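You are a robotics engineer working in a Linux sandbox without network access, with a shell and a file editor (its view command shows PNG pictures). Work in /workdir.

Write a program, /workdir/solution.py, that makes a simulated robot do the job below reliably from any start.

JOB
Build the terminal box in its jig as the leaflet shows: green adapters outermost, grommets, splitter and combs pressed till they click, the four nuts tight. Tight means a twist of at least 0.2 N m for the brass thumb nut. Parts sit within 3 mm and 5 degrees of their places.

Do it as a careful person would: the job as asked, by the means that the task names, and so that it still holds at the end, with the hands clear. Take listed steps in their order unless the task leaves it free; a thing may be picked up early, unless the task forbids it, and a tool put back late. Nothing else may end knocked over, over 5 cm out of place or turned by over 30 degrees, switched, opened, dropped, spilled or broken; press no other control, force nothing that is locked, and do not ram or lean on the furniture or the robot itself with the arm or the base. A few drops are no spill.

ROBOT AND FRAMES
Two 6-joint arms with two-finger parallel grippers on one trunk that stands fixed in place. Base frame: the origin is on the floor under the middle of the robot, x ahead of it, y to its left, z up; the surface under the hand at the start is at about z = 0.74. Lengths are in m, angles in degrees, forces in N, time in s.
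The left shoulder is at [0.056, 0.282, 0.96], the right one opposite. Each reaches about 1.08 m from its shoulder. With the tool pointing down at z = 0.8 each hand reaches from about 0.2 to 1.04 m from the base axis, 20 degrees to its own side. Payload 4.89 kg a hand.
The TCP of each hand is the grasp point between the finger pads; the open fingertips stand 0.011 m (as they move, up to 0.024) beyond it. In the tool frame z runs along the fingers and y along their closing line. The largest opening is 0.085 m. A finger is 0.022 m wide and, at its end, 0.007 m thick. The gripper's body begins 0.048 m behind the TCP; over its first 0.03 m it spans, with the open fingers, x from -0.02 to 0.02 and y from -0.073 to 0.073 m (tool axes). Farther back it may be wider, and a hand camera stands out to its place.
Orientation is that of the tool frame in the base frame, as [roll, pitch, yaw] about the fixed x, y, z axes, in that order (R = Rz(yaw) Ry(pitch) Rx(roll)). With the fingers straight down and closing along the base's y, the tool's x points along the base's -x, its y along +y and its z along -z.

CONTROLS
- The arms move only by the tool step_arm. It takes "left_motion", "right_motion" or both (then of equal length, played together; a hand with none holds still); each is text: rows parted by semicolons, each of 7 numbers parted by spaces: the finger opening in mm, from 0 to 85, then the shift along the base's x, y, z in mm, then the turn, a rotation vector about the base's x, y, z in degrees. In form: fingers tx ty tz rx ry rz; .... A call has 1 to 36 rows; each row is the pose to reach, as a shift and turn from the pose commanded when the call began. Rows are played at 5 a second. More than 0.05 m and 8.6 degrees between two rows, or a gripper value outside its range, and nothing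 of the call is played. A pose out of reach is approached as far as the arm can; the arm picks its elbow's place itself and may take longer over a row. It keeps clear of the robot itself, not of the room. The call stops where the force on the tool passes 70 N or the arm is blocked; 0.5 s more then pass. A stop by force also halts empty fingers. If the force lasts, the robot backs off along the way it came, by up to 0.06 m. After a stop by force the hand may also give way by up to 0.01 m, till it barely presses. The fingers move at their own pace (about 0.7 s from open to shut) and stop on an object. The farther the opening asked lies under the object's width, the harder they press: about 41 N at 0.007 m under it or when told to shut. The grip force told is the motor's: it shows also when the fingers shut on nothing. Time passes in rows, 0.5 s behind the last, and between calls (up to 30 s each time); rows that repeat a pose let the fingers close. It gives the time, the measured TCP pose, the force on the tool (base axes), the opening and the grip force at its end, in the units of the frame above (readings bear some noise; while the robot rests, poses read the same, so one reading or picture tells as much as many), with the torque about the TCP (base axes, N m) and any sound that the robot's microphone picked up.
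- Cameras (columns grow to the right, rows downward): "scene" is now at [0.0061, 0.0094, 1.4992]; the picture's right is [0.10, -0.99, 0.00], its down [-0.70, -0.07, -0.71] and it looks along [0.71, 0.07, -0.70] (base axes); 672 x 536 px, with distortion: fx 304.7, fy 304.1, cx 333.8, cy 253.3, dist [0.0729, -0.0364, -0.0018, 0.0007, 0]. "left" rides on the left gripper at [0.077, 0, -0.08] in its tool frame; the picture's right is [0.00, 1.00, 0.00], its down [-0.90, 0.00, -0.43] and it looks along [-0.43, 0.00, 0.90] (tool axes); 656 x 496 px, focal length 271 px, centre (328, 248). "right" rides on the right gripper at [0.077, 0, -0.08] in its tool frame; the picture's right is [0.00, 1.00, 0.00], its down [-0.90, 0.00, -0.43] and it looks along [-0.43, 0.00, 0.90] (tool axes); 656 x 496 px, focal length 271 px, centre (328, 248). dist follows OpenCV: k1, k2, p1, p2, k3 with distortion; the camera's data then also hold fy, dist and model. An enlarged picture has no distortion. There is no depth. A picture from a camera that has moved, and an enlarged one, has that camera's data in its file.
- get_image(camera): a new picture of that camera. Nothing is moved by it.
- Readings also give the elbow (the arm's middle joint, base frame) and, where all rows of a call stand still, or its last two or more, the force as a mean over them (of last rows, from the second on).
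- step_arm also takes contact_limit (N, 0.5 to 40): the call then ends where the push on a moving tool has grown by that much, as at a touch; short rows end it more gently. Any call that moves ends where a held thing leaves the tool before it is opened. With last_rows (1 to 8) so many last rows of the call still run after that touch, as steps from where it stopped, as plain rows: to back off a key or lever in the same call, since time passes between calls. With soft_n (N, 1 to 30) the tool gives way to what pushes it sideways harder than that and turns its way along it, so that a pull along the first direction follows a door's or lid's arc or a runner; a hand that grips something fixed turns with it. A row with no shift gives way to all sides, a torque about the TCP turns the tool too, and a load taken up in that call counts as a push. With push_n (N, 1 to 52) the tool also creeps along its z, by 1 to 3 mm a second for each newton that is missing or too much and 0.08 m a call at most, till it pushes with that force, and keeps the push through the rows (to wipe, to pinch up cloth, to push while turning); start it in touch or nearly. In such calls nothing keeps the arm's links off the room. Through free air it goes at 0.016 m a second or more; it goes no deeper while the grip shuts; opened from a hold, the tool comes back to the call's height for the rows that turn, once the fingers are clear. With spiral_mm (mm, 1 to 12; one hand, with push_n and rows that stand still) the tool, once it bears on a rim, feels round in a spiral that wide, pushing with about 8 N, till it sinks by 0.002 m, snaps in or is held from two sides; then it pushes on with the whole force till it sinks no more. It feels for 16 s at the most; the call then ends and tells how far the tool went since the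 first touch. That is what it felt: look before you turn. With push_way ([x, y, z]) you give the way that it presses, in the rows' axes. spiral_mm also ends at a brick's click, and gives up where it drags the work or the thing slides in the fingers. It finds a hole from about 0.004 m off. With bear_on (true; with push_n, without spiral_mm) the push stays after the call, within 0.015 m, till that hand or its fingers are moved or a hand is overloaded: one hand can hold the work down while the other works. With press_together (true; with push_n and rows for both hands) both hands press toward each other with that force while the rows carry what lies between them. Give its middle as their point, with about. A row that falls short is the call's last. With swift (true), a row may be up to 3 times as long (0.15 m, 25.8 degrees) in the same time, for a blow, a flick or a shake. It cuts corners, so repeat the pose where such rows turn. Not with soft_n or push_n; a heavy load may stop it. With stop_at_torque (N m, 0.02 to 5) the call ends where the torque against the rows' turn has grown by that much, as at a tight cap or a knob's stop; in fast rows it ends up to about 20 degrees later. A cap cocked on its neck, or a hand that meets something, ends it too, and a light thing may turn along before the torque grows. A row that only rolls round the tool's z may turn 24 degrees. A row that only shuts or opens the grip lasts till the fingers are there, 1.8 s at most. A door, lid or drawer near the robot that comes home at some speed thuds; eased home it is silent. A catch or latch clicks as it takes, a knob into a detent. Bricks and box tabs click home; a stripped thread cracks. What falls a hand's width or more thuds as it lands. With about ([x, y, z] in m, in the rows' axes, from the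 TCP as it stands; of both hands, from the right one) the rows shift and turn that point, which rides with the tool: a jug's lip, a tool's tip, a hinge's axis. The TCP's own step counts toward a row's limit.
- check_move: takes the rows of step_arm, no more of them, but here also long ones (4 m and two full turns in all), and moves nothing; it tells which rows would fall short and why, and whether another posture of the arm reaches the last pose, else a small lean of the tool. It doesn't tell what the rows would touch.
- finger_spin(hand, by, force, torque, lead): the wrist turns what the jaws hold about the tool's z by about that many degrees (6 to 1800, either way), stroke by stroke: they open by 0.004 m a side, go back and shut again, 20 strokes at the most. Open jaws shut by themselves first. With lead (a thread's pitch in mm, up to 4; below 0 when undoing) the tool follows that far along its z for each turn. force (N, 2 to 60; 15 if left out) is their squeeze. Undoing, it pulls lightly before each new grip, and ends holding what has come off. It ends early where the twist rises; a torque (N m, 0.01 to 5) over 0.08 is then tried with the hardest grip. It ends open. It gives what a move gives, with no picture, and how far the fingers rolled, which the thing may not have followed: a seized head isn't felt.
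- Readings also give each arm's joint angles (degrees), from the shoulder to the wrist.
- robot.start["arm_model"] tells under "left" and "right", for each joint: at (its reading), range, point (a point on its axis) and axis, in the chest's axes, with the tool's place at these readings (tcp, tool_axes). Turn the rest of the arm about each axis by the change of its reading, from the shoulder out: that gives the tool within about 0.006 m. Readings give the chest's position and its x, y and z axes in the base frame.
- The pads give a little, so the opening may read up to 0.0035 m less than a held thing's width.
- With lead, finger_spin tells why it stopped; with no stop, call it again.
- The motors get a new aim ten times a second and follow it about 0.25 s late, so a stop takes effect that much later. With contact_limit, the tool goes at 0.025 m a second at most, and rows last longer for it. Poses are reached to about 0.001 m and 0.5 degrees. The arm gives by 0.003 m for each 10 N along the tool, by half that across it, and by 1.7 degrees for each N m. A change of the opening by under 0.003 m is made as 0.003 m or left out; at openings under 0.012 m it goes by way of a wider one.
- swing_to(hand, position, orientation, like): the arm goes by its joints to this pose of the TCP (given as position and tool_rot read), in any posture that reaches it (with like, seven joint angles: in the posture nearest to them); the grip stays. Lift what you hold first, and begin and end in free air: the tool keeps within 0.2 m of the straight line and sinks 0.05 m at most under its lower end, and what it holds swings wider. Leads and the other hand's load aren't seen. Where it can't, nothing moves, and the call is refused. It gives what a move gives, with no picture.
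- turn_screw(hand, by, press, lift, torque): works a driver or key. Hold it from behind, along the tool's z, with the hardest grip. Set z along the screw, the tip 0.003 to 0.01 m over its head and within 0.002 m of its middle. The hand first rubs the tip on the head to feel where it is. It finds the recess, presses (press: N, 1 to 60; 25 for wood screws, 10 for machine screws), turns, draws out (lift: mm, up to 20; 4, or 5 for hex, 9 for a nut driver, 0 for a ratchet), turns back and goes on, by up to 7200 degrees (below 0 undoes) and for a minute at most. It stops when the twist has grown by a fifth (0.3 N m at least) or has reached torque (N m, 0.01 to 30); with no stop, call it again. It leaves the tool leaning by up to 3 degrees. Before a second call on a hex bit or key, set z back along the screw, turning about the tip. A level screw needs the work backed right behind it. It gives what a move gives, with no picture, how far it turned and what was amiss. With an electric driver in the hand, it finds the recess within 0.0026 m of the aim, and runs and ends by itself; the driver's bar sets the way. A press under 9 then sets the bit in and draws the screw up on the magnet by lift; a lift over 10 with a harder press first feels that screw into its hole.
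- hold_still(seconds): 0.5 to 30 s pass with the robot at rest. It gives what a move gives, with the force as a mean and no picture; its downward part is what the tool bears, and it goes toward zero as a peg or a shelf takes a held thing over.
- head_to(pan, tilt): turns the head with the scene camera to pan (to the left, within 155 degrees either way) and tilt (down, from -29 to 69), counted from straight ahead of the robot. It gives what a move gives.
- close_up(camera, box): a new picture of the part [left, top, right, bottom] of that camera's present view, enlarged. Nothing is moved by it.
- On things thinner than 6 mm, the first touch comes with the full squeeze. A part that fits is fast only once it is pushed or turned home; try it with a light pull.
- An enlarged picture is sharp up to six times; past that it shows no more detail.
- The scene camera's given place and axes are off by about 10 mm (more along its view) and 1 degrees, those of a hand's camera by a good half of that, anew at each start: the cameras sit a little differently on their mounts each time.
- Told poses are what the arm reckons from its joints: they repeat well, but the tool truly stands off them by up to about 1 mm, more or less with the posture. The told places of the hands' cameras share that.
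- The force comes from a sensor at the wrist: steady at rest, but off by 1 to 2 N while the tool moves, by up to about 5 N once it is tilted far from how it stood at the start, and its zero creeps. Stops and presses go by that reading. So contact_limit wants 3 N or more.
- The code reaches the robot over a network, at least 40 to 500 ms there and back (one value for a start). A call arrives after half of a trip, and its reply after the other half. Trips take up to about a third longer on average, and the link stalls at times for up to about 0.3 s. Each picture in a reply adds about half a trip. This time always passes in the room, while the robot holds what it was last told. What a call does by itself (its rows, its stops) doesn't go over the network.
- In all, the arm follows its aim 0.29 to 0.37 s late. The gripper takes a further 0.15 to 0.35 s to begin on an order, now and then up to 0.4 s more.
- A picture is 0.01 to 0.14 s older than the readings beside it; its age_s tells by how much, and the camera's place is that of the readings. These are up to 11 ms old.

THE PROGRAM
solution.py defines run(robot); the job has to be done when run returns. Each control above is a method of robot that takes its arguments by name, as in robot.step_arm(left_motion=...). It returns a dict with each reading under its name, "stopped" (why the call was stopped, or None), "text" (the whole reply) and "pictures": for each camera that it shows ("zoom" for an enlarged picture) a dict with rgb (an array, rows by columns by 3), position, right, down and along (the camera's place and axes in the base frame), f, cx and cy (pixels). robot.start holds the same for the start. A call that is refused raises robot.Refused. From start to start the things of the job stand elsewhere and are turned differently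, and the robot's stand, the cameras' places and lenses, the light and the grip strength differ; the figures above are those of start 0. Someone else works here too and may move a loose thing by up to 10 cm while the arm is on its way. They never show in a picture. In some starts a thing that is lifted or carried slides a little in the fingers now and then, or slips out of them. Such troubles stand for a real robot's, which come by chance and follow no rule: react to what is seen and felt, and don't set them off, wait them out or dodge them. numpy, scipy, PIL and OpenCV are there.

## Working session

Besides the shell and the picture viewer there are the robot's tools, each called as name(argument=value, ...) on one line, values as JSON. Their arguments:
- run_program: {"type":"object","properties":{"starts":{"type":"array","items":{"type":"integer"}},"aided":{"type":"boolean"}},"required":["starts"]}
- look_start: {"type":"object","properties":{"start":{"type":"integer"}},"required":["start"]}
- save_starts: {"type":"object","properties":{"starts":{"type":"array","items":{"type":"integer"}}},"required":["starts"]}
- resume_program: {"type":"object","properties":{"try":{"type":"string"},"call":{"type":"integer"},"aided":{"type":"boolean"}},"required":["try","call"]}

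Start 0 reads:
clock: 0.0
left_position: [0.6661, 0.2676, 1.0164]
left_tool_rot: [179.9, 0.1, 179.9]
left_force: [0.0, 0.0, 0.0]
left_torque: [0.0, 0.0, 0.0]
left_opening: 0.0851
left_grasp_force: 0.0
left_joint angles: [1.8, 18.2, 0.0, 87.5, 105.7, 90.1, 1.7]
left_elbow: [0.1921, 0.4089, 1.364]
right_position: [0.6304, -0.3246, 1.0799]
right_tool_rot: [-180.0, 0.0, 180.0]
right_force: [0.0, 0.0, 0.0]
right_torque: [0.0, 0.0, 0.0]
right_opening: 0.0851
right_grasp_force: 0.0
right_joint angles: [-3.9, 10.1, 0.0, 88.2, 98.3, 90.0, -3.9]
right_elbow: [0.135, -0.4181, 1.3779]
chest position: [-0.0, -0.0, 0.96]
chest axes: [[1.0, 0.0, 0.0], [0.0, 1.0, 0.0], [0.0, 0.0, 1.0]]
head pan, tilt: [5.9, 44.4]
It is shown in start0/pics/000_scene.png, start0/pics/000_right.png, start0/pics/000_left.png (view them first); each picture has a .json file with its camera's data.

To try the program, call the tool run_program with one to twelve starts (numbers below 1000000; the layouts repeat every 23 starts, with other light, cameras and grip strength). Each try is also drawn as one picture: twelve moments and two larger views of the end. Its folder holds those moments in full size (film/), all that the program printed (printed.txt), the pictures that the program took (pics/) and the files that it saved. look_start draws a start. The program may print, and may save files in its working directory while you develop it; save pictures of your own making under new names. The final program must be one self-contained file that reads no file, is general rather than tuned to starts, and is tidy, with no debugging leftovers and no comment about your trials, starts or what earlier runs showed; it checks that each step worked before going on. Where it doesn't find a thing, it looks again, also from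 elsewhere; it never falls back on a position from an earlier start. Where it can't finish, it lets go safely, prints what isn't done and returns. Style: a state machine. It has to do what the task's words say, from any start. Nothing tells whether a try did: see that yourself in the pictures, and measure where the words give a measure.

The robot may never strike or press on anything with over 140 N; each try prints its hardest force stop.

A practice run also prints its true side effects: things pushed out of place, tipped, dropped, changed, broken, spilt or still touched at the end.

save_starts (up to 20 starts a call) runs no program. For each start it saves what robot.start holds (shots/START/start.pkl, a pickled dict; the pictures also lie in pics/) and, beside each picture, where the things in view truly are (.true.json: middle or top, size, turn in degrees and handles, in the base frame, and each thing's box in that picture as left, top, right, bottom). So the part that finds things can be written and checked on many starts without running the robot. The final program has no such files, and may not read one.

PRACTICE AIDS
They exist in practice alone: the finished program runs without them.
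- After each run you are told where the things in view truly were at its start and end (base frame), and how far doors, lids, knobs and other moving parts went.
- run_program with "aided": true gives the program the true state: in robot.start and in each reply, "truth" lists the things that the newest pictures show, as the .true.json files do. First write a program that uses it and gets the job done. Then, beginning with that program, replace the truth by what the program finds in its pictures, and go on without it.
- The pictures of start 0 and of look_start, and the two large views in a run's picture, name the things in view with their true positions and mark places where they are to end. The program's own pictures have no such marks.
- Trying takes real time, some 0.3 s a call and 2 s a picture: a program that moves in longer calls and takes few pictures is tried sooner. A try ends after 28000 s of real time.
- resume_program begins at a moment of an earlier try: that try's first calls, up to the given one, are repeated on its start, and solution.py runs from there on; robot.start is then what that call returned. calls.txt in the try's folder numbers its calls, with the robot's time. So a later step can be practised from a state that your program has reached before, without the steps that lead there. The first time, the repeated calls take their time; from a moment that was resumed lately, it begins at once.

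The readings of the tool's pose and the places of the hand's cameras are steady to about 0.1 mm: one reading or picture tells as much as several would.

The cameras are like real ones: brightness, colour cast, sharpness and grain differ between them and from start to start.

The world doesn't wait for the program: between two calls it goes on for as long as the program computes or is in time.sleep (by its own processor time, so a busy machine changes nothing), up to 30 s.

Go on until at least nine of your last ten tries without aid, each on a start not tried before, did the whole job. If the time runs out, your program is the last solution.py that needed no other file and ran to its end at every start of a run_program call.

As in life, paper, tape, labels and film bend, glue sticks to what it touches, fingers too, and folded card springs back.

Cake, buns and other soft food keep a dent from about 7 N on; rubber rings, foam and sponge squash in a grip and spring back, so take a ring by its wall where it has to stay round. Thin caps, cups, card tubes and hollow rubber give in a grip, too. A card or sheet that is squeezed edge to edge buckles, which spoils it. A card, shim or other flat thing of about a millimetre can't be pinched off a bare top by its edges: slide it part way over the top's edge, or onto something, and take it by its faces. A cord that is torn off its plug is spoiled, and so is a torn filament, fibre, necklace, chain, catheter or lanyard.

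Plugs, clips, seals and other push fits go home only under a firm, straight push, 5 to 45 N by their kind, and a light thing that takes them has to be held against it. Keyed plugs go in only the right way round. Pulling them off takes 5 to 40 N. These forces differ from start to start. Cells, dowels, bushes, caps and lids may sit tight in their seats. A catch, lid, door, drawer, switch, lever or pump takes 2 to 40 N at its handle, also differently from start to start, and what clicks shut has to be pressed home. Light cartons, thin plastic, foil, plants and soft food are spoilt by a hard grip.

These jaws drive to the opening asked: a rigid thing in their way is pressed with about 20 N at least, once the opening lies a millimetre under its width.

```bash
cd /workdir; ls -laR . | head -50; cat start0/pics/*.json; nproc; free -g; python3 -c "import cv2, scipy, numpy; print(cv2.__version__, scipy.__version__, numpy.__version__)"
```

```text
.:
total 16
drwxr-xr-x  4 agent agent 4096 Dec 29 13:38 .
drwxr-xr-x 22 root  root  4096 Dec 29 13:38 ..
drwxr-xr-x  2 agent agent 4096 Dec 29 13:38 pics
drwxr-xr-x  3 agent agent 4096 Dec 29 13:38 start0

./pics:
total 8
drwxr-xr-x 2 agent agent 4096 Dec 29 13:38 .
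drwxr-xr-x 4 agent agent 4096 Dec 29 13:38 ..

./start0:
total 12
drwxr-xr-x 3 agent agent 4096 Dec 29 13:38 .
drwxr-xr-x 4 agent agent 4096 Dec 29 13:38 ..
drwxr-xr-x 2 agent agent 4096 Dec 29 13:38 pics

./start0/pics:
total 1492
drwxr-xr-x 2 agent agent   4096 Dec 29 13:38 .
drwxr-xr-x 3 agent agent   4096 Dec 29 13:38 ..
-rw-r--r-- 1 agent agent    193 Jan  1  1970 000_left.json
-rw-r--r-- 1 agent agent 434617 Jan  1  1970 000_left.png
-rw-r--r-- 1 agent agent    194 Jan  1  1970 000_right.json
-rw-r--r-- 1 agent agent 456199 Jan  1  1970 000_right.png
-rw-r--r-- 1 agent agent    276 Jan  1  1970 000_scene.json
-rw-r--r-- 1 agent agent 610104 Jan  1  1970 000_scene.png
{"position": [0.5898, 0.2676, 1.096], "right": [0.0024, 1.0, 0.001], "down": [0.9017, -0.0026, 0.4324], "along": [0.4324, -0.0001, -0.9017], "f": 271.2, "cx": 328.0, "cy": 248.0, "age_s": 0.12}{"position": [0.5543, -0.3252, 1.1591], "right": [0.0005, 1.0, 0.0002], "down": [0.9024, -0.0004, 0.4309], "along": [0.4309, -0.0, -0.9024], "f": 271.2, "cx": 328.0, "cy": 248.0, "age_s": 0.113}{"position": [0.0061, 0.0094, 1.4992], "right": [0.1022, -0.9948, 0.0], "down": [-0.6966, -0.0716, -0.7139], "along": [0.7102, 0.073, -0.7002], "f": 304.7, "cx": 333.8, "cy": 253.3, "fy": 304.1, "dist": [0.0729, -0.0364, -0.0018, 0.0007, 0], "model": "radial", "age_s": 0.127}2
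               total        used        free      shared  buff/cache   available
Mem:               3           0           3           0           0           3
Swap:              0           0           0
4.12.0 1.16.1 2.3.5
```

View /workdir/start0/pics/000_scene.png

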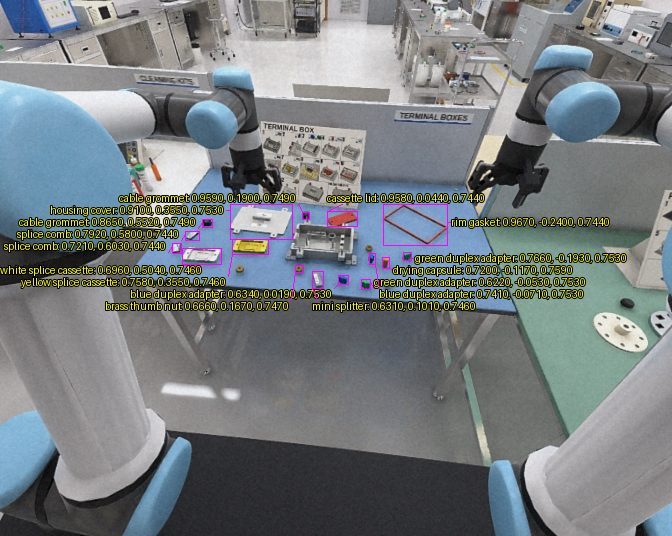

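View /workdir/start0/pics/000_right.png

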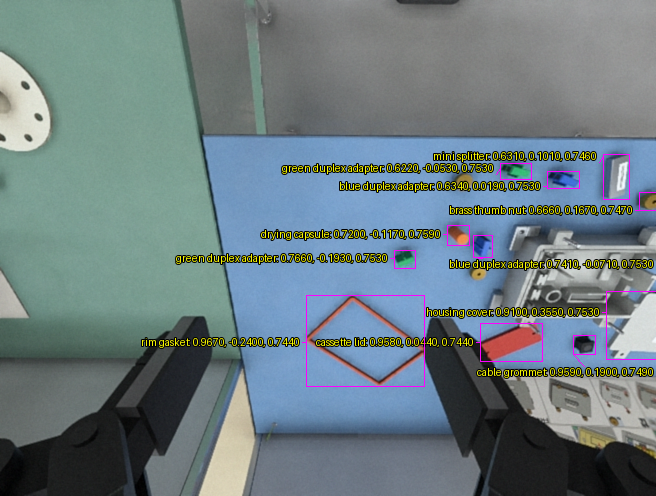

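View /workdir/start0/pics/000_left.png

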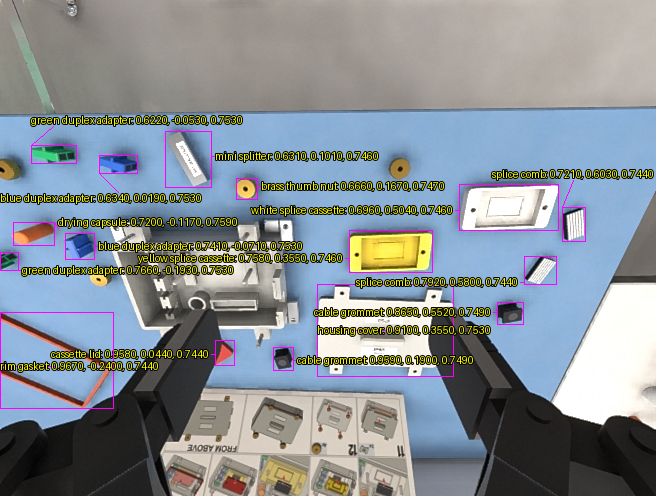

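save_starts(starts=[0,1,2,3,4,5,6,7,8,9,10,11,12,13,14,15,16,17,18,19])

```text
shots/0: start.pkl, pics/000_scene.true.json, pics/000_right.true.json, pics/000_left.true.json
shots/1: start.pkl, pics/000_scene.true.json, pics/000_right.true.json, pics/000_left.true.json
shots/2: start.pkl, pics/000_scene.true.json, pics/000_right.true.json, pics/000_left.true.json
shots/3: start.pkl, pics/000_scene.true.json, pics/000_right.true.json, pics/000_left.true.json
shots/4: start.pkl, pics/000_scene.true.json, pics/000_right.true.json, pics/000_left.true.json
shots/5: start.pkl, pics/000_scene.true.json, pics/000_right.true.json, pics/000_left.true.json
shots/6: start.pkl, pics/000_scene.true.json, pics/000_right.true.json, pics/000_left.true.json
shots/7: start.pkl, pics/000_scene.true.json, pics/000_right.true.json, pics/000_left.true.json
shots/8: start.pkl, pics/000_scene.true.json, pics/000_right.true.json, pics/000_left.true.json
shots/9: start.pkl, pics/000_scene.true.json, pics/000_right.true.json, pics/000_left.true.json
shots/10: start.pkl, pics/000_scene.true.json, pics/000_right.true.json, pics/000_left.true.json
shots/11: start.pkl, pics/000_scene.true.json, pics/000_right.true.json, pics/000_left.true.json
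shots/12: start.pkl, pics/000_scene.true.json, pics/000_right.true.json, pics/000_left.true.json
shots/13: start.pkl, pics/000_scene.true.json, pics/000_right.true.json, pics/000_left.true.json
shots/14: start.pkl, pics/000_scene.true.json, pics/000_right.true.json, pics/000_left.true.json
shots/15: start.pkl, pics/000_scene.true.json, pics/000_right.true.json, pics/000_left.true.json
shots/16: start.pkl, pics/000_scene.true.json, pics/000_right.true.json, pics/000_left.true.json
shots/17: start.pkl, pics/000_scene.true.json, pics/000_right.true.json, pics/000_left.true.json
shots/18: start.pkl, pics/000_scene.true.json, pics/000_right.true.json, pics/000_left.true.json
shots/19: start.pkl, pics/000_scene.true.json, pics/000_right.true.json, pics/000_left.true.json
```

```bash
cd /workdir; ls -R shots | head -30; cat shots/0/pics/*scene.true.json; python3 -c "
import pickle
d=pickle.load(open('shots/0/start.pkl','rb'))
for k,v in d.items():
    if k=='pictures':
        for c,p in v.items(): print(c,{a:(b if a!='rgb' else b.shape) for a,b in p.items()})
    else: print(k,repr(v))
"
```

```text
shots:
0
1
10
11
12
13
14
15
16
17
18
19
2
3
4
5
6
7
8
9

shots/0:
pics
start.pkl

shots/0/pics:
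000_left.json
000_left.png
000_left.true.json
{"time_s": 0.0, "things": [{"name": "green duplex adapter", "centre": [0.622, -0.053, 0.753], "size": [0.027, 0.018, 0.026], "yaw": -102.0, "tilt": 0, "foot_top_z": [0.74, 0.766], "box": [361, 279, 370, 289]}, {"name": "blue duplex adapter", "centre": [0.741, -0.071, 0.753], "size": [0.027, 0.018, 0.026], "yaw": -1.0, "tilt": 0, "foot_top_z": [0.74, 0.766], "box": [369, 253, 375, 264]}, {"name": "blue duplex adapter", "centre": [0.634, 0.019, 0.753], "size": [0.027, 0.018, 0.026], "yaw": 71.0, "tilt": 0, "foot_top_z": [0.74, 0.766], "box": [338, 275, 348, 284]}, {"name": "green duplex adapter", "centre": [0.766, -0.193, 0.753], "size": [0.027, 0.018, 0.026], "yaw": 116.0, "tilt": 0, "foot_top_z": [0.74, 0.766], "box": [403, 252, 411, 260]}, {"name": "drying capsule", "centre": [0.72, -0.117, 0.759], "size": [0.018, 0.018, 0.038], "yaw": 113.0, "tilt": 0, "foot_top_z": [0.74, 0.778], "box": [382, 257, 389, 268]}, {"name": "white splice cassette", "centre": [0.696, 0.504, 0.746], "size": [0.112, 0.056, 0.012], "yaw": -89.0, "tilt": 0, "foot_top_z": [0.74, 0.752], "box": [182, 248, 221, 264]}, {"name": "yellow splice cassette", "centre": [0.758, 0.355, 0.746], "size": [0.112, 0.056, 0.012], "yaw": -88.0, "tilt": 0, "foot_top_z": [0.74, 0.752], "box": [232, 239, 268, 254]}, {"name": "cassette lid", "centre": [0.958, 0.044, 0.744], "size": [0.112, 0.056, 0.008], "yaw": -56.0, "tilt": 0, "foot_top_z": [0.74, 0.748], "box": [327, 211, 357, 226]}, {"name": "rim gasket", "centre": [0.967, -0.24, 0.744], "size": [0.208, 0.138, 0.008], "yaw": -130.0, "tilt": 0, "foot_top_z": [0.74, 0.748], "box": [383, 204, 447, 245]}, {"name": "housing cover", "centre": [0.91, 0.355, 0.753], "size": [0.208, 0.182, 0.026], "yaw": -93.0, "tilt": 0, "foot_top_z":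 [0.74, 0.766], "box": [230, 204, 292, 239]}, {"name": "cable grommet", "centre": [0.959, 0.19, 0.749], "size": [0.018, 0.028, 0.024], "yaw": -77.0, "tilt": 90, "foot_top_z": [0.74, 0.758], "box": [302, 212, 309, 219]}, {"name": "cable grommet", "centre": [0.865, 0.552, 0.749], "size": [0.018, 0.028, 0.024], "yaw": -167.0, "tilt": 90, "foot_top_z": [0.74, 0.758], "box": [202, 219, 212, 227]}, {"name": "mini splitter", "centre": [0.631, 0.101, 0.746], "size": [0.06, 0.012, 0.021], "yaw": -160.0, "tilt": 90, "foot_top_z": [0.74, 0.752], "box": [312, 271, 323, 288]}, {"name": "splice comb", "centre": [0.792, 0.58, 0.744], "size": [0.04, 0.022, 0.009], "yaw": 161.0, "tilt": 0, "foot_top_z": [0.74, 0.749], "box": [185, 231, 199, 240]}, {"name": "splice comb", "centre": [0.721, 0.603, 0.744], "size": [0.04, 0.022, 0.009], "yaw": -157.0, "tilt": 0, "foot_top_z": [0.74, 0.749], "box": [172, 243, 181, 253]}, {"name": "brass thumb nut", "centre": [0.666, 0.167, 0.747], "size": [0.025, 0.025, 0.015], "yaw": -22.0, "tilt": 0, "foot_top_z": [0.74, 0.755], "box": [295, 265, 303, 272]}]}stopped None
text 'clock: 0.0\nleft_position: [0.6661, 0.2676, 1.0164]\nleft_tool_rot: [179.9, 0.1, 179.9]\nleft_force: [0.0, 0.0, 0.0]\nleft_torque: [0.0, 0.0, 0.0]\nleft_opening: 0.0851\nleft_grasp_force: 0.0\nleft_joint angles: [1.8, 18.2, 0.0, 87.5, 105.7, 90.1, 1.7]\nleft_elbow: [0.1921, 0.4089, 1.364]\nright_position: [0.6304, -0.3246, 1.0799]\nright_tool_rot: [-180.0, 0.0, 180.0]\nright_force: [0.0, 0.0, 0.0]\nright_torque: [0.0, 0.0, 0.0]\nright_opening: 0.0851\nright_grasp_force: 0.0\nright_joint angles: [-3.9, 10.1, 0.0, 88.2, 98.3, 90.0, -3.9]\nright_elbow: [0.135, -0.4181, 1.3779]\nchest position: [-0.0, -0.0, 0.96]\nchest axes: [[1.0, 0.0, 0.0], [0.0, 1.0, 0.0], [0.0, 0.0, 1.0]]\nhead pan,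 tilt: [5.9, 44.4]'
clock 0.0
left_position [0.6661, 0.2676, 1.0164]
left_tool_rot [179.9, 0.1, 179.9]
left_force [0.0, 0.0, 0.0]
left_torque [0.0, 0.0, 0.0]
left_opening 0.0851
left_grasp_force 0.0
left_joint angles [1.8, 18.2, 0.0, 87.5, 105.7, 90.1, 1.7]
left_elbow [0.1921, 0.4089, 1.364]
right_position [0.6304, -0.3246, 1.0799]
right_tool_rot [-180.0, 0.0, 180.0]
right_force [0.0, 0.0, 0.0]
right_torque [0.0, 0.0, 0.0]
right_opening 0.0851
right_grasp_force 0.0
right_joint angles [-3.9, 10.1, 0.0, 88.2, 98.3, 90.0, -3.9]
right_elbow [0.135, -0.4181, 1.3779]
chest position [-0.0, -0.0, 0.96]
chest axes [[1.0, 0.0, 0.0], [0.0, 1.0, 0.0], [0.0, 0.0, 1.0]]
head pan, tilt [5.9, 44.4]
scene {'position': array([0.0061, 0.0094, 1.4992]), 'right': array([ 0.1022, -0.9948,  0.    ]), 'down': array([-0.6966, -0.0716, -0.7139]), 'along': array([ 0.7102,  0.073 , -0.7002]), 'f': 304.7, 'cx': 333.8, 'cy': 253.3, 'fy': 304.1, 'dist': array([ 0.0729, -0.0364, -0.0018,  0.0007,  0.    ]), 'model': 'radial', 'age_s': 0.127, 'rgb': (536, 672, 3)}
right {'position': array([ 0.5543, -0.3252,  1.1591]), 'right': array([5.e-04, 1.e+00, 2.e-04]), 'down': array([ 9.024e-01, -4.000e-04,  4.309e-01]), 'along': array([ 0.4309, -0.    , -0.9024]), 'f': 271.2, 'cx': 328.0, 'cy': 248.0, 'age_s': 0.113, 'rgb': (496, 656, 3)}
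left {'position': array([0.5898, 0.2676, 1.096 ]), 'right': array([0.0024, 1.    , 0.001 ]), 'down': array([ 0.9017, -0.0026,  0.4324]), 'along': array([ 4.324e-01, -1.000e-04, -9.017e-01]), 'f': 271.2, 'cx': 328.0, 'cy': 248.0, 'age_s': 0.12, 'rgb': (496, 656, 3)}
arm_model {'left': {'at': [1.76, 18.16, 0.0, 87.46, 105.71, 90.07, 1.66], 'range': [[-170.0, 170.0], [-95.0, 112.0], [0.0, 0.0], [2.0, 164.0], [-66.0, 273.0], [-170.0, 170.0], [-175.0, 175.0]], 'point': [[0.06, 0.42, 0.0], [0.0558, 0.2821, 0.0], [0.0558, 0.2821, 0.0], [0.1922, 0.4089, 0.4038], [0.5695, 0.3974, 0.2983], [0.5656, 0.2704, 0.2983], [0.6658, 0.2675, 0.1985]], 'axis': [[0.0, 0.0, -1.0], [0.0306, 0.9995, 0.0], [0.0, 0.0, 0.0], [0.0306, 0.9995, 0.0], [-0.0306, -0.9995, 0.0], [0.9995, -0.0306, 0.0017], [-0.0017, -0.0011, 1.0]], 'slides': [False, False, False, False, False, False, False], 'tcp': [0.666, 0.2676, 0.0564], 'tool_axes': [[-1.0, 0.0016, -0.0017], [0.0016, 1.0, 0.0011], [0.0017, 0.0011, -1.0]]}, 'right': {'at': [-3.9, 10.11, 0.0, 88.17, 98.29, 90.01, -3.9], 'range': [[-170.0, 170.0], [-95.0, 112.0], [0.0, 0.0], [2.0, 164.0], [-66.0, 273.0], [-170.0, 170.0], [-175.0, 175.0]], 'point': [[0.06, -0.42, 0.0], [0.0694, -0.2823, 0.0], [0.0694, -0.2823, 0.0], [0.1349, -0.4181, 0.4184], [0.5219, -0.4444, 0.3619], [0.5306, -0.3177, 0.3619], [0.6303, -0.3245, 0.2619]], 'axis': [[0.0, 0.0, 1.0], [0.0679, 0.9977, 0.0], [0.0, 0.0, 0.0], [0.0679, 0.9977, 0.0], [-0.0679, -0.9977, 0.0], [-0.9977, 0.0679, 0.0], [0.0, -0.0001, -1.0]], 'slides': [False, False, False, False, False, False, False], 'tcp': [0.6303, -0.3246, 0.1198], 'tool_axes': [[-1.0, -0.0001, 0.0], [-0.0001, 1.0, -0.0001], [0.0, -0.0001, -1.0]]}}
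```

```bash
cd /workdir; cat > solution.py <<'EOF'
import numpy as np
def run(robot):
    r=robot.swing_to(hand="left", position=[0.45,0.45,1.1], orientation=[180,0,180])
    print(r['text'])
    r=robot.get_image(camera="scene")
    print(r['text'])
    r=robot.close_up(camera="scene", box=[255,115,375,205])
    print(r['text'], {k:(v if k!='rgb' else v.shape) for k,v in r['pictures']['zoom'].items()})
    r=robot.close_up(camera="scene", box=[280,205,380,275])
    r=robot.swing_to(hand="left", position=[0.86,0.16,0.98], orientation=[180,0,180])
    r=robot.get_image(camera="left")
    print(r['text'])
    print(r.get('truth'))
    r=robot.close_up(camera="left", box=[200,40,456,240])
    r=robot.swing_to(hand="left", position=[0.88,0.2,1.0], orientation=[180,45,180])
    print(r['text'])
    r=robot.get_image(camera="left")
    r=robot.close_up(camera="left", box=[128,40,528,340])
EOF
for i in 1 2 3 4 5 6 7 8 9 10 11 12; do python3 - <<EOF
import json
d=json.load(open('shots/$i/pics/000_scene.true.json'))
print($i,len(d['things']),[ (t['name'][:10],t['centre'][:2],t['tilt']) for t in d['things']])
EOF
done
```

```text
1 16 [('green dupl', [0.604, 0.186], 0), ('blue duple', [0.724, -0.265], 0), ('blue duple', [0.656, -0.381], 0), ('green dupl', [0.973, -0.306], 0), ('drying cap', [0.624, -0.061], 0), ('white spli', [0.831, 0.539], 0), ('yellow spl', [0.736, 0.324], 0), ('cassette l', [0.957, 0.014], 0), ('rim gasket', [0.873, -0.162], 0), ('housing co', [0.875, 0.347], 0), ('cable grom', [0.64, -0.007], 90), ('cable grom', [0.649, 0.393], 90), ('mini split', [0.634, 0.057], 90), ('splice com', [0.622, 0.302], 0), ('splice com', [0.695, 0.509], 0), ('brass thum', [0.6, 0.457], 0)]
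2 16 [('green dupl', [0.68, -0.125], 0), ('blue duple', [0.65, 0.072], 0), ('blue duple', [0.771, -0.235], 0), ('green dupl', [0.84, -0.326], 0), ('drying cap', [0.745, -0.169], 0), ('white spli', [0.693, 0.618], 0), ('yellow spl', [0.759, 0.333], 0), ('cassette l', [0.964, 0.21], 0), ('rim gasket', [0.925, -0.138], 0), ('housing co', [0.899, 0.436], 0), ('cable grom', [0.712, 0.437], 90), ('cable grom', [0.682, 0.343], 90), ('mini split', [0.756, -0.059], 90), ('splice com', [0.696, 0.502], 0), ('splice com', [0.827, 0.609], 0), ('brass thum', [0.648, 0.528], 0)]
3 16 [('green dupl', [0.98, 0.037], 0), ('blue duple', [0.71, -0.118], 0), ('blue duple', [0.761, -0.165], 0), ('green dupl', [0.644, -0.009], 0), ('drying cap', [0.732, -0.018], 0), ('white spli', [0.735, 0.525], 0), ('yellow spl', [0.668, 0.374], 0), ('cassette l', [0.968, 0.186], 0), ('rim gasket', [0.889, -0.132], 0), ('housing co', [0.882, 0.499], 0), ('cable grom', [0.953, 0.334], 90), ('cable grom', [0.754, 0.347], 90), ('mini split', [0.701, -0.068], 90), ('splice com', [0.739, 0.656], 0), ('splice com', [0.634, 0.53], 0), ('brass thum', [0.628, 0.078], 0)]
4 16 [('green dupl', [0.8, -0.271], 0), ('blue duple', [0.632, -0.136], 0), ('blue duple', [0.648, -0.046], 0), ('green dupl', [0.797, -0.176], 0), ('drying cap', [0.691, -0.166], 0), ('white spli', [0.68, 0.597], 0), ('yellow spl', [0.759, 0.327], 0), ('cassette l', [0.954, 0.123], 0), ('rim gasket', [0.954, -0.231], 0), ('housing co', [0.902, 0.528], 0), ('cable grom', [0.716, -0.07], 90), ('cable grom', [0.673, 0.105], 90), ('mini split', [0.936, -0.012], 90), ('splice com', [0.838, 0.368], 0), ('splice com', [0.638, 0.453], 0), ('brass thum', [0.623, 0.047], 0)]
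5 16 [('green dupl', [0.664, 0.116], 0), ('blue duple', [0.697, -0.201], 0), ('blue duple', [0.86, -0.356], 0), ('green dupl', [1.003, -0.029], 0), ('drying cap', [0.804, -0.043], 0), ('white spli', [0.713, 0.322], 0), ('yellow spl', [0.751, 0.507], 0), ('cassette l', [0.958, 0.151], 0), ('rim gasket', [0.873, -0.191], 0), ('housing co', [0.951, 0.52], 0), ('cable grom', [0.636, 0.297], 90), ('cable grom', [0.919, 0.274], 90), ('mini split', [0.68, -0.057], 90), ('splice com', [0.652, 0.448], 0), ('splice com', [0.642, 0.557], 0), ('brass thum', [0.665, 0.062], 0)]
6 16 [('green dupl', [0.638, -0.231], 0), ('blue duple', [0.982, 0.005], 0), ('blue duple', [0.663, -0.302], 0), ('green dupl', [0.707, -0.191], 0), ('drying cap', [0.612, -0.073], 0), ('white spli', [0.713, 0.462], 0), ('yellow spl', [0.728, 0.308], 0), ('cassette l', [0.966, 0.125], 0), ('rim gasket', [0.911, -0.161], 0), ('housing co', [0.903, 0.354], 0), ('cable grom', [0.665, 0.067], 90), ('cable grom', [0.913, 0.538], 90), ('mini split', [0.683, -0.086], 90), ('splice com', [0.622, 0.575], 0), ('splice com', [0.656, 0.209], 0), ('brass thum', [0.653, 0.365], 0)]
7 16 [('green dupl', [0.95, 0.07], 0), ('blue duple', [0.804, 0.005], 0), ('blue duple', [0.812, -0.182], 0), ('green dupl', [0.658, -0.006], 0), ('drying cap', [0.673, -0.162], 0), ('white spli', [0.694, 0.559], 0), ('yellow spl', [0.787, 0.403], 0), ('cassette l', [0.947, 0.254], 0), ('rim gasket', [0.937, -0.107], 0), ('housing co', [0.982, 0.566], 0), ('cable grom', [0.72, 0.465], 90), ('cable grom', [0.771, 0.712], 90), ('mini split', [0.68, -0.109], 90), ('splice com', [0.78, 0.599], 0), ('splice com', [0.689, 0.386], 0), ('brass thum', [0.589, 0.061], 0)]
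8 16 [('green dupl', [0.722, 0.018], 0), ('blue duple', [0.891, -0.302], 0), ('blue duple', [0.808, -0.088], 0), ('green dupl', [0.971, 0.193], 0), ('drying cap', [0.854, -0.001], 0), ('white spli', [0.783, 0.562], 0), ('yellow spl', [0.741, 0.401], 0), ('cassette l', [1.0, 0.052], 0), ('rim gasket', [1.036, -0.178], 0), ('housing co', [0.946, 0.54], 0), ('cable grom', [0.96, 0.376], 90), ('cable grom', [0.674, 0.34], 90), ('mini split', [0.693, 0.273], 90), ('splice com', [0.831, 0.718], 0), ('splice com', [0.674, 0.631], 0), ('brass thum', [0.677, 0.15], 0)]
9 16 [('green dupl', [0.762, -0.212], 0), ('blue duple', [0.916, 0.059], 0), ('blue duple', [0.702, 0.035], 0), ('green dupl', [0.638, 0.122], 0), ('drying cap', [0.828, -0.028], 0), ('white spli', [0.728, 0.671], 0), ('yellow spl', [0.752, 0.49], 0), ('cassette l', [0.956, 0.188], 0), ('rim gasket', [0.886, -0.197], 0), ('housing co', [0.942, 0.569], 0), ('cable grom', [0.97, 0.307], 90), ('cable grom', [0.63, 0.382], 90), ('mini split', [0.648, 0.24], 90), ('splice com', [0.61, 0.471], 0), ('splice com', [0.679, 0.601], 0), ('brass thum', [0.695, 0.391], 0)]
10 16 [('green dupl', [0.676, -0.023], 0), ('blue duple', [0.797, 0.003], 0), ('blue duple', [0.71, -0.175], 0), ('green dupl', [0.755, -0.238], 0), ('drying cap', [0.612, 0.03], 0), ('white spli', [0.762, 0.555], 0), ('yellow spl', [0.662, 0.362], 0), ('cassette l', [0.962, 0.073], 0), ('rim gasket', [0.895, -0.146], 0), ('housing co', [0.951, 0.52], 0), ('cable grom', [0.952, 0.207], 90), ('cable grom', [0.728, 0.644], 90), ('mini split', [0.64, 0.091], 90), ('splice com', [0.667, 0.453], 0), ('splice com', [0.766, 0.307], 0), ('brass thum', [0.669, 0.214], 0)]
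11 16 [('green dupl', [0.856, -0.254], 0), ('blue duple', [0.656, 0.038], 0), ('blue duple', [0.812, 0.048], 0), ('green dupl', [0.875, -0.124], 0), ('drying cap', [0.783, -0.112], 0), ('white spli', [0.734, 0.717], 0), ('yellow spl', [0.787, 0.489], 0), ('cassette l', [1.041, 0.19], 0), ('rim gasket', [0.977, -0.028], 0), ('housing co', [0.972, 0.545], 0), ('cable grom', [0.671, 0.49], 90), ('cable grom', [0.836, 0.395], 90), ('mini split', [0.736, -0.053], 90), ('splice com', [0.753, 0.635], 0), ('splice com', [0.691, 0.412], 0), ('brass thum', [0.709, 0.339], 0)]
12 16 [('green dupl', [0.674, -0.073], 0), ('blue duple', [0.665, 0.091], 0), ('blue duple', [0.674, -0.148], 0), ('green dupl', [0.616, 0.019], 0), ('drying cap', [0.635, -0.187], 0), ('white spli', [0.743, 0.557], 0), ('yellow spl', [0.735, 0.332], 0), ('cassette l', [0.946, 0.103], 0), ('rim gasket', [0.874, -0.219], 0), ('housing co', [0.935, 0.474], 0), ('cable grom', [0.842, 0.257], 90), ('cable grom', [0.642, 0.142], 90), ('mini split', [0.983, -0.012], 90), ('splice com', [0.699, 0.432], 0), ('splice com', [0.636, 0.482], 0), ('brass thum', [0.903, 0.245], 0)]
```

run_program(starts=[0], aided=true)

```text
start 0: the program ran to its end; ended at 12 s after 10 calls; force stops 0; side effects: none; picture: runs/002_start0/film.png
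truly, at the start (base frame, m): green duplex adapter middle [0.622, -0.053, 0.753], turned -102.0 degrees; blue duplex adapter middle [0.741, -0.071, 0.753], turned -1.0 degrees; blue duplex adapter middle [0.634, 0.019, 0.753], turned 71.0 degrees; green duplex adapter middle [0.766, -0.193, 0.753], turned 116.0 degrees; drying capsule middle [0.72, -0.117, 0.759], turned 113.0 degrees; white splice cassette middle [0.696, 0.504, 0.746], turned -89.0 degrees; yellow splice cassette middle [0.758, 0.355, 0.746], turned -88.0 degrees; cassette lid middle [0.958, 0.044, 0.744], turned -56.0 degrees; rim gasket middle [0.967, -0.24, 0.744], turned -130.0 degrees; housing cover middle [0.91, 0.355, 0.753], turned -93.0 degrees; cable grommet middle [0.959, 0.19, 0.749], turned -77.0 degrees; cable grommet middle [0.865, 0.552, 0.749], turned -167.0 degrees; mini splitter middle [0.631, 0.101, 0.746], turned -160.0 degrees; splice comb middle [0.792, 0.58, 0.744], turned 161.0 degrees; splice comb middle [0.721, 0.603, 0.744], turned -157.0 degrees; brass thumb nut middle [0.666, 0.167, 0.747], turned -22.0 degrees
truly, at the end (base frame, m): green duplex adapter middle [0.622, -0.053, 0.753], turned -102.0 degrees; blue duplex adapter middle [0.741, -0.071, 0.753], turned -1.0 degrees; blue duplex adapter middle [0.634, 0.019, 0.753], turned 71.0 degrees; green duplex adapter middle [0.766, -0.193, 0.753], turned 116.0 degrees; drying capsule middle [0.72, -0.117, 0.759], turned 113.0 degrees; white splice cassette middle [0.696, 0.504, 0.746], turned -89.0 degrees; yellow splice cassette middle [0.758, 0.355, 0.746], turned -88.0 degrees; cassette lid middle [0.958, 0.044, 0.744], turned -56.0 degrees; rim gasket middle [0.967, -0.24, 0.744], turned -130.0 degrees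; housing cover middle [0.91, 0.355, 0.753], turned -93.0 degrees; cable grommet middle [0.959, 0.19, 0.749], turned -77.0 degrees; mini splitter middle [0.631, 0.101, 0.746], turned -160.0 degrees; brass thumb nut middle [0.666, 0.167, 0.747], turned -22.0 degrees; brass thumb nut middle [0.794, -0.063, 0.747], turned -44.0 degrees; brass thumb nut middle [0.64, -0.123, 0.747], turned 10.0 degrees; brass thumb nut middle [0.644, 0.357, 0.747], turned 100.0 degrees
': 0, 'foot_top_z': [0.74, 0.766]}, {'name': 'drying capsule', 'centre': [0.72, -0.117, 0.759], 'size': [0.018, 0.018, 0.038], 'yaw': 113.0, 'tilt': 0, 'foot_top_z': [0.74, 0.778]}, {'name': 'white splice cassette', 'centre': [0.696, 0.504, 0.746], 'size': [0.112, 0.056, 0.012], 'yaw': -89.0, 'tilt': 0, 'foot_top_z': [0.74, 0.752]}, {'name': 'yellow splice cassette', 'centre': [0.758, 0.355, 0.746], 'size': [0.112, 0.056, 0.012], 'yaw': -88.0, 'tilt': 0, 'foot_top_z': [0.74, 0.752]}, {'name': 'cassette lid', 'centre': [0.958, 0.044, 0.744], 'size': [0.112, 0.056, 0.008], 'yaw': -56.0, 'tilt': 0, 'foot_top_z': [0.74, 0.748]}, {'name': 'rim gasket', 'centre': [0.967, -0.24, 0.744], 'size': [0.208, 0.138, 0.008], 'yaw': -130.0, 'tilt': 0, 'foot_top_z': [0.74, 0.748]}, {'name': 'housing cover', 'centre': [0.91, 0.355, 0.753], 'size': [0.208, 0.182, 0.026], 'yaw': -93.0, 'tilt': 0, 'foot_top_z': [0.74, 0.766]}, {'name': 'cable grommet', 'centre': [0.959, 0.19, 0.749], 'size': [0.018, 0.028, 0.024], 'yaw': -77.0, 'tilt': 90, 'foot_top_z': [0.74, 0.758]}, {'name': 'cable grommet', 'centre': [0.865, 0.552, 0.749], 'size': [0.018, 0.028, 0.024], 'yaw': -167.0, 'tilt': 90, 'foot_top_z': [0.74, 0.758]}, {'name': 'mini splitter', 'centre': [0.631, 0.101, 0.746], 'size': [0.06, 0.012, 0.021], 'yaw': -160.0, 'tilt': 90, 'foot_top_z':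 [0.74, 0.752]}, {'name': 'splice comb', 'centre': [0.792, 0.58, 0.744], 'size': [0.04, 0.022, 0.009], 'yaw': 161.0, 'tilt': 0, 'foot_top_z': [0.74, 0.749]}, {'name': 'splice comb', 'centre': [0.721, 0.603, 0.744], 'size': [0.04, 0.022, 0.009], 'yaw': -157.0, 'tilt': 0, 'foot_top_z': [0.74, 0.749]}, {'name': 'brass thumb nut', 'centre': [0.666, 0.167, 0.747], 'size': [0.025, 0.025, 0.015], 'yaw': -22.0, 'tilt': 0, 'foot_top_z': [0.74, 0.755]}]
clock: 10.2
left_position: [0.8803, 0.2001, 1.0006]
left_tool_rot: [-179.6, 45.1, -179.5]
left_force: [1.4, 0.0, 1.9]
left_torque: [-0.02, 0.28, -0.04]
left_opening: 0.0851
left_grasp_force: 0.1
left_joint angles: [7.4, 37.8, 0.0, 81.9, 164.6, 95.2, 5.6]
left_elbow: [0.3181, 0.379, 1.296]
right_position: [0.6304, -0.3248, 1.08]
right_tool_rot: [-180.0, 0.0, 180.0]
right_force: [0.3, -0.4, -0.7]
right_torque: [0.06, 0.04, -0.01]
right_opening: 0.0851
right_grasp_force: 0.0
right_joint angles: [-3.9, 10.1, 0.0, 88.2, 98.3, 90.0, -3.9]
right_elbow: [0.135, -0.4181, 1.3779]
chest position: [-0.0, -0.0, 0.96]
chest axes: [[1.0, 0.0001, 0.0], [-0.0001, 1.0, 0.0], [0.0, 0.0, 1.0]]
head pan, tilt: [5.9, 44.4]
```

```bash
cd /workdir; ls -R runs; cat runs/002_start0/calls.txt; head -c 3000 runs/002_start0/printed.txt
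```

```text
runs:
002_start0

runs/002_start0:
calls.txt
film
film.png
pics
printed.txt
solution.py

runs/002_start0/film:
00_0s.png
01_0s.png
02_2s.png
03_2s.png
04_2s.png
05_2s.png
06_7s.png
07_7s.png
08_7s.png
09_7s.png
10_12s.png
11_12s.png

runs/002_start0/pics:
000_left.json
000_left.png
000_right.json
000_right.png
000_scene.json
000_scene.png
002_scene.json
002_scene.png
003_zoom.json
003_zoom.png
004_zoom.json
004_zoom.png
006_left.json
006_left.png
007_zoom.json
007_zoom.png
010_left.json
010_left.png
011_zoom.json
011_zoom.png
1 1.7 s swing_to
2 2.2 s get_image
3 2.8 s close_up
4 3.4 s close_up
5 6.3 s swing_to
6 6.7 s get_image
7 7.3 s close_up
8 10.2 s swing_to
9 10.7 s get_image
10 11.3 s close_up
clock: 1.7
left_position: [0.4497, 0.4501, 1.1006]
left_tool_rot: [-180.0, 0.3, -180.0]
left_force: [-0.4, 0.6, -0.3]
left_torque: [-0.07, -0.07, 0.01]
left_opening: 0.0851
left_grasp_force: 0.0
left_joint angles: [-24.5, -17.1, 0.0, 110.6, 93.8, 89.9, -24.6]
left_elbow: [-0.051, 0.362, 1.366]
right_position: [0.6302, -0.3243, 1.0801]
right_tool_rot: [-180.0, 0.0, -179.9]
right_force: [0.2, -0.4, -0.9]
right_torque: [0.07, 0.02, 0.0]
right_opening: 0.0851
right_grasp_force: 0.0
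right_joint angles: [-3.9, 10.1, 0.0, 88.2, 98.3, 90.0, -3.9]
right_elbow: [0.135, -0.4181, 1.3779]
chest position: [-0.0001, -0.0, 0.96]
chest axes: [[1.0, 0.0002, 0.0], [-0.0002, 1.0, 0.0], [0.0, 0.0, 1.0]]
head pan, tilt: [5.9, 44.4]
taken
5.63 times; it has an f, cx and cy of its own {'position': array([0.0061, 0.0094, 1.4992]), 'right': array([ 0.1022, -0.9948,  0.    ]), 'down': array([-0.6966, -0.0716, -0.7139]), 'along': array([ 0.7102,  0.073 , -0.7002]), 'f': 1715.2, 'cx': 440.9, 'cy': 787.8, 'age_s': 0.11, 'rgb': (538, 672, 3)}
taken
[{'name': 'green duplex adapter', 'centre': [0.622, -0.053, 0.753], 'size': [0.027, 0.018, 0.026], 'yaw': -102.0, 'tilt': 0, 'foot_top_z': [0.74, 0.766]}, {'name': 'blue duplex adapter', 'centre': [0.741, -0.071, 0.753], 'size': [0.027, 0.018, 0.026], 'yaw': -1.0, 'tilt': 0, 'foot_top_z': [0.74, 0.766]}, {'name': 'blue duplex adapter', 'centre': [0.634, 0.019, 0.753], 'size': [0.027, 0.018, 0.026], 'yaw': 71.0, 'tilt': 0, 'foot_top_z': [0.74, 0.766]}, {'name': 'green duplex adapter', 'centre': [0.766, -0.193, 0.753], 'size': [0.027, 0.018, 0.026], 'yaw': 116.0, 'tilt': 0, 'foot_top_z': [0.74, 0.766]}, {'name': 'drying capsule', 'centre': [0.72, -0.117, 0.759], 'size': [0.018, 0.018, 0.038], 'yaw': 113.0, 'tilt': 0, 'foot_top_z': [0.74, 0.778]}, {'name': 'white splice cassette', 'centre': [0.696, 0.504, 0.746], 'size': [0.112, 0.056, 0.012], 'yaw': -89.0, 'tilt': 0, 'foot_top_z': [0.74, 0.752]}, {'name': 'yellow splice cassette', 'centre': [0.758, 0.355, 0.746], 'size': [0.112, 0.056, 0.012], 'yaw': -88.0, 'tilt': 0, 'foot_top_z': [0.74, 0.752]}, {'name': 'cassette lid', 'centre': [0.958, 0.044, 0.744], 'size': [0.112, 0.056, 0.008], 'yaw': -56.0, 'tilt': 0, 'foot_top_z': [0.74, 0.748]}, {'name': 'rim gasket', 'centre': [0.967, -0.24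, 0.744], 'size': [0.208, 0.138, 0.008], 'yaw': -130.0, 'tilt': 0, 'foot_top_z': [0.74, 0.748]}, {'name': 'housing cover', 'centre': [0.91, 0.355, 0.753], 'size': [0.208, 0.182, 0.026], 'yaw': -93.0, 'tilt': 0, 'foot_top_z': [0.74, 0.766]}, {'name': 'cable grommet', 'centre': [0.959, 0.19, 0.749], 'size': [0.018, 0.028, 0.024], 'yaw': -77.0, 'tilt': 90, 'foot_top_z': [0.74, 0.758]}, {'name': 'cable grommet', 'centre': [0.865, 0.552, 0.749], 'size': [0.018, 0.028, 0.024], 'yaw': -167.0, 'tilt': 90, 'foot_top_z': [0.74, 0.758]}, {'name': 'mini splitter', 'centre': [0.631, 0.101, 0.746], 'size': [0.06, 0.012, 0.021], 'yaw': -160.0, 'tilt': 90, 'foot_top_z': [0.74, 0.752]}, {'name': 'splice comb', 'centre': [
```

View /workdir/runs/002_start0/film.png

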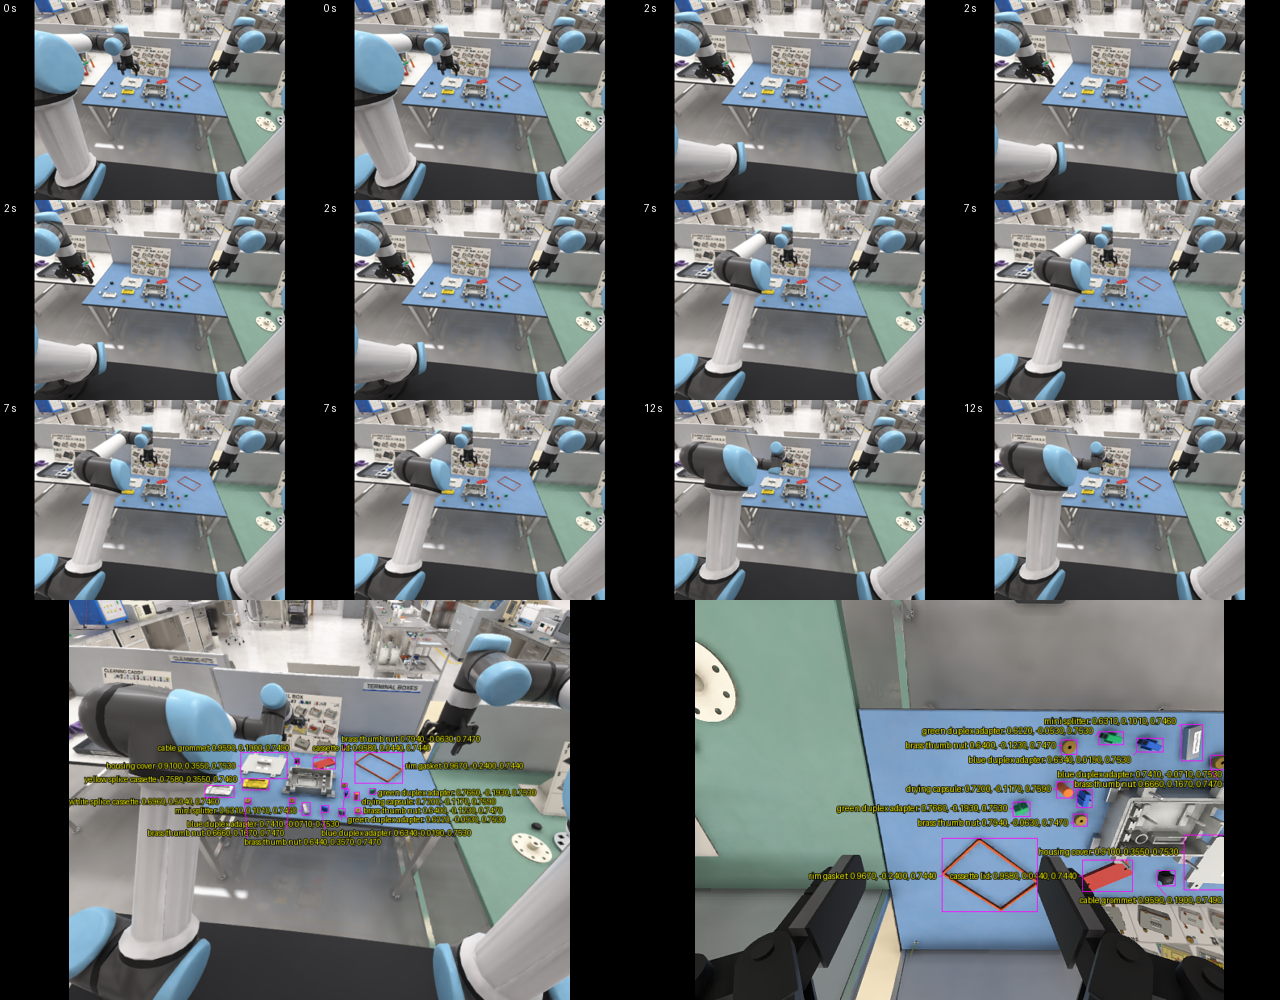

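View /workdir/runs/002_start0/pics/003_zoom.png

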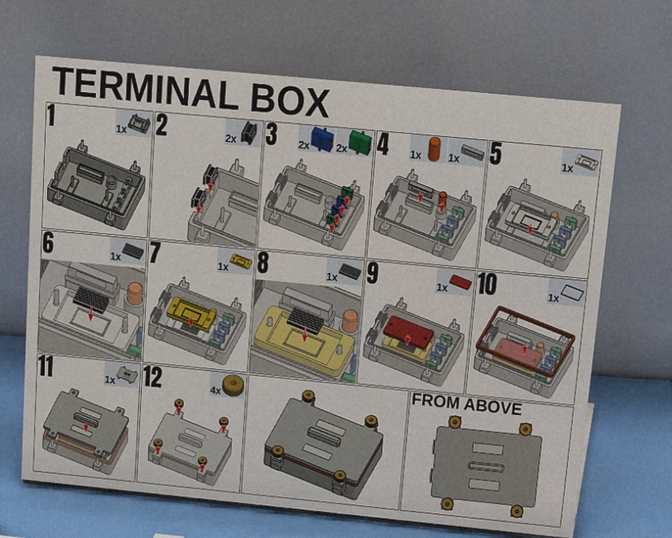

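View /workdir/runs/002_start0/pics/004_zoom.png

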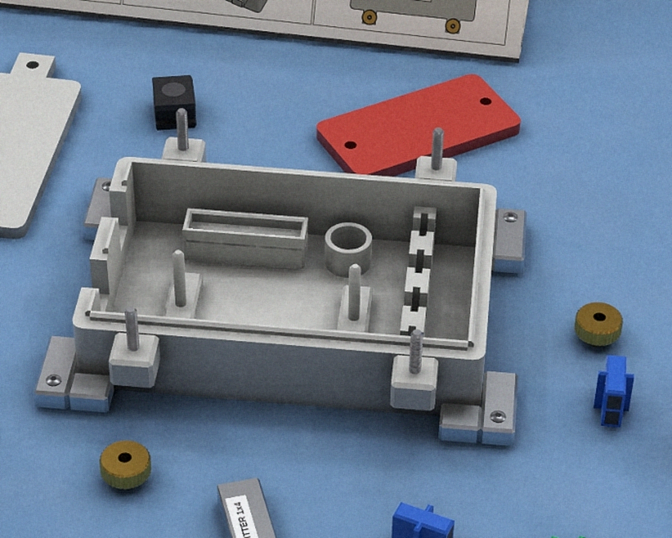

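View /workdir/runs/002_start0/pics/006_left.png

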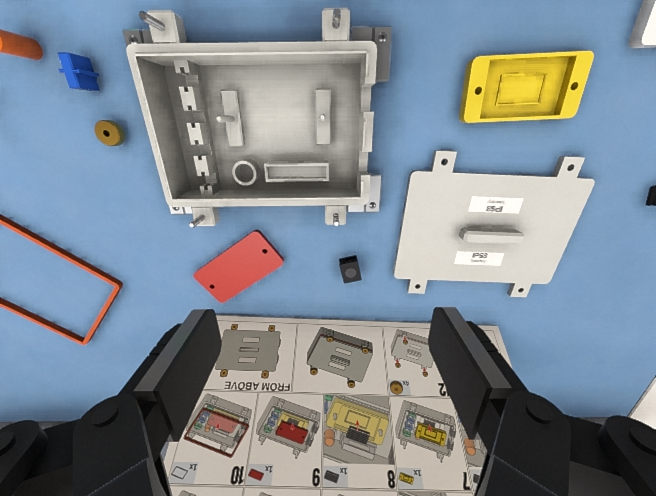

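View /workdir/runs/002_start0/pics/007_zoom.png

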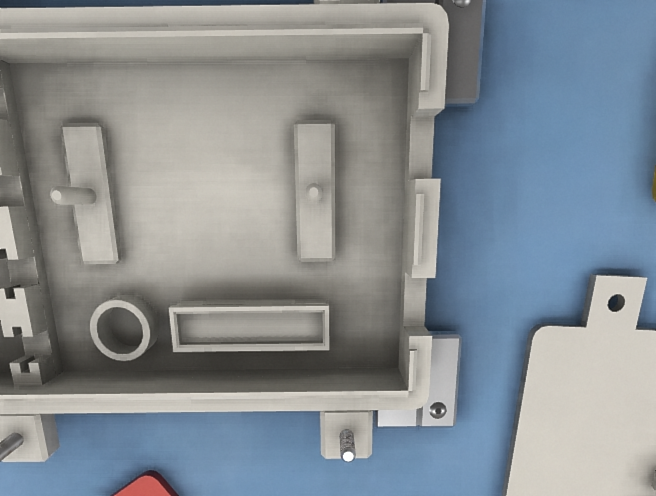

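View /workdir/runs/002_start0/pics/010_left.png

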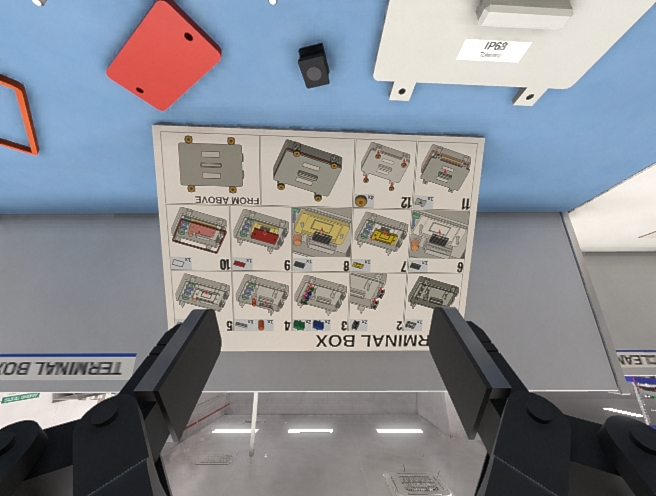

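```bash
cd /workdir; cat > solution.py <<'EOF'
import numpy as np, pickle
from scipy.spatial.transform import Rotation as Rot
def run(robot):
    r=robot.swing_to(hand="left", position=[0.88,0.2,1.0], orientation=[180,45,180])
    r=robot.swing_to(hand="left", position=[0.95,0.2,0.96], orientation=[180,35,180])
    r=robot.get_image(camera="left")
    p=r['pictures']['left']
    print(r['text'])
    r=robot.swing_to(hand="left", position=[0.93,0.2,1.03], orientation=[180,55,180])
    r=robot.get_image(camera="left")
    for j in range(3):
        for i in range(5):
            x=140+i*75; y=20+j*85
            r=robot.close_up(camera="left", box=[x-20,y-10,x+110,y+95])
EOF
```

```text
(no output)
```

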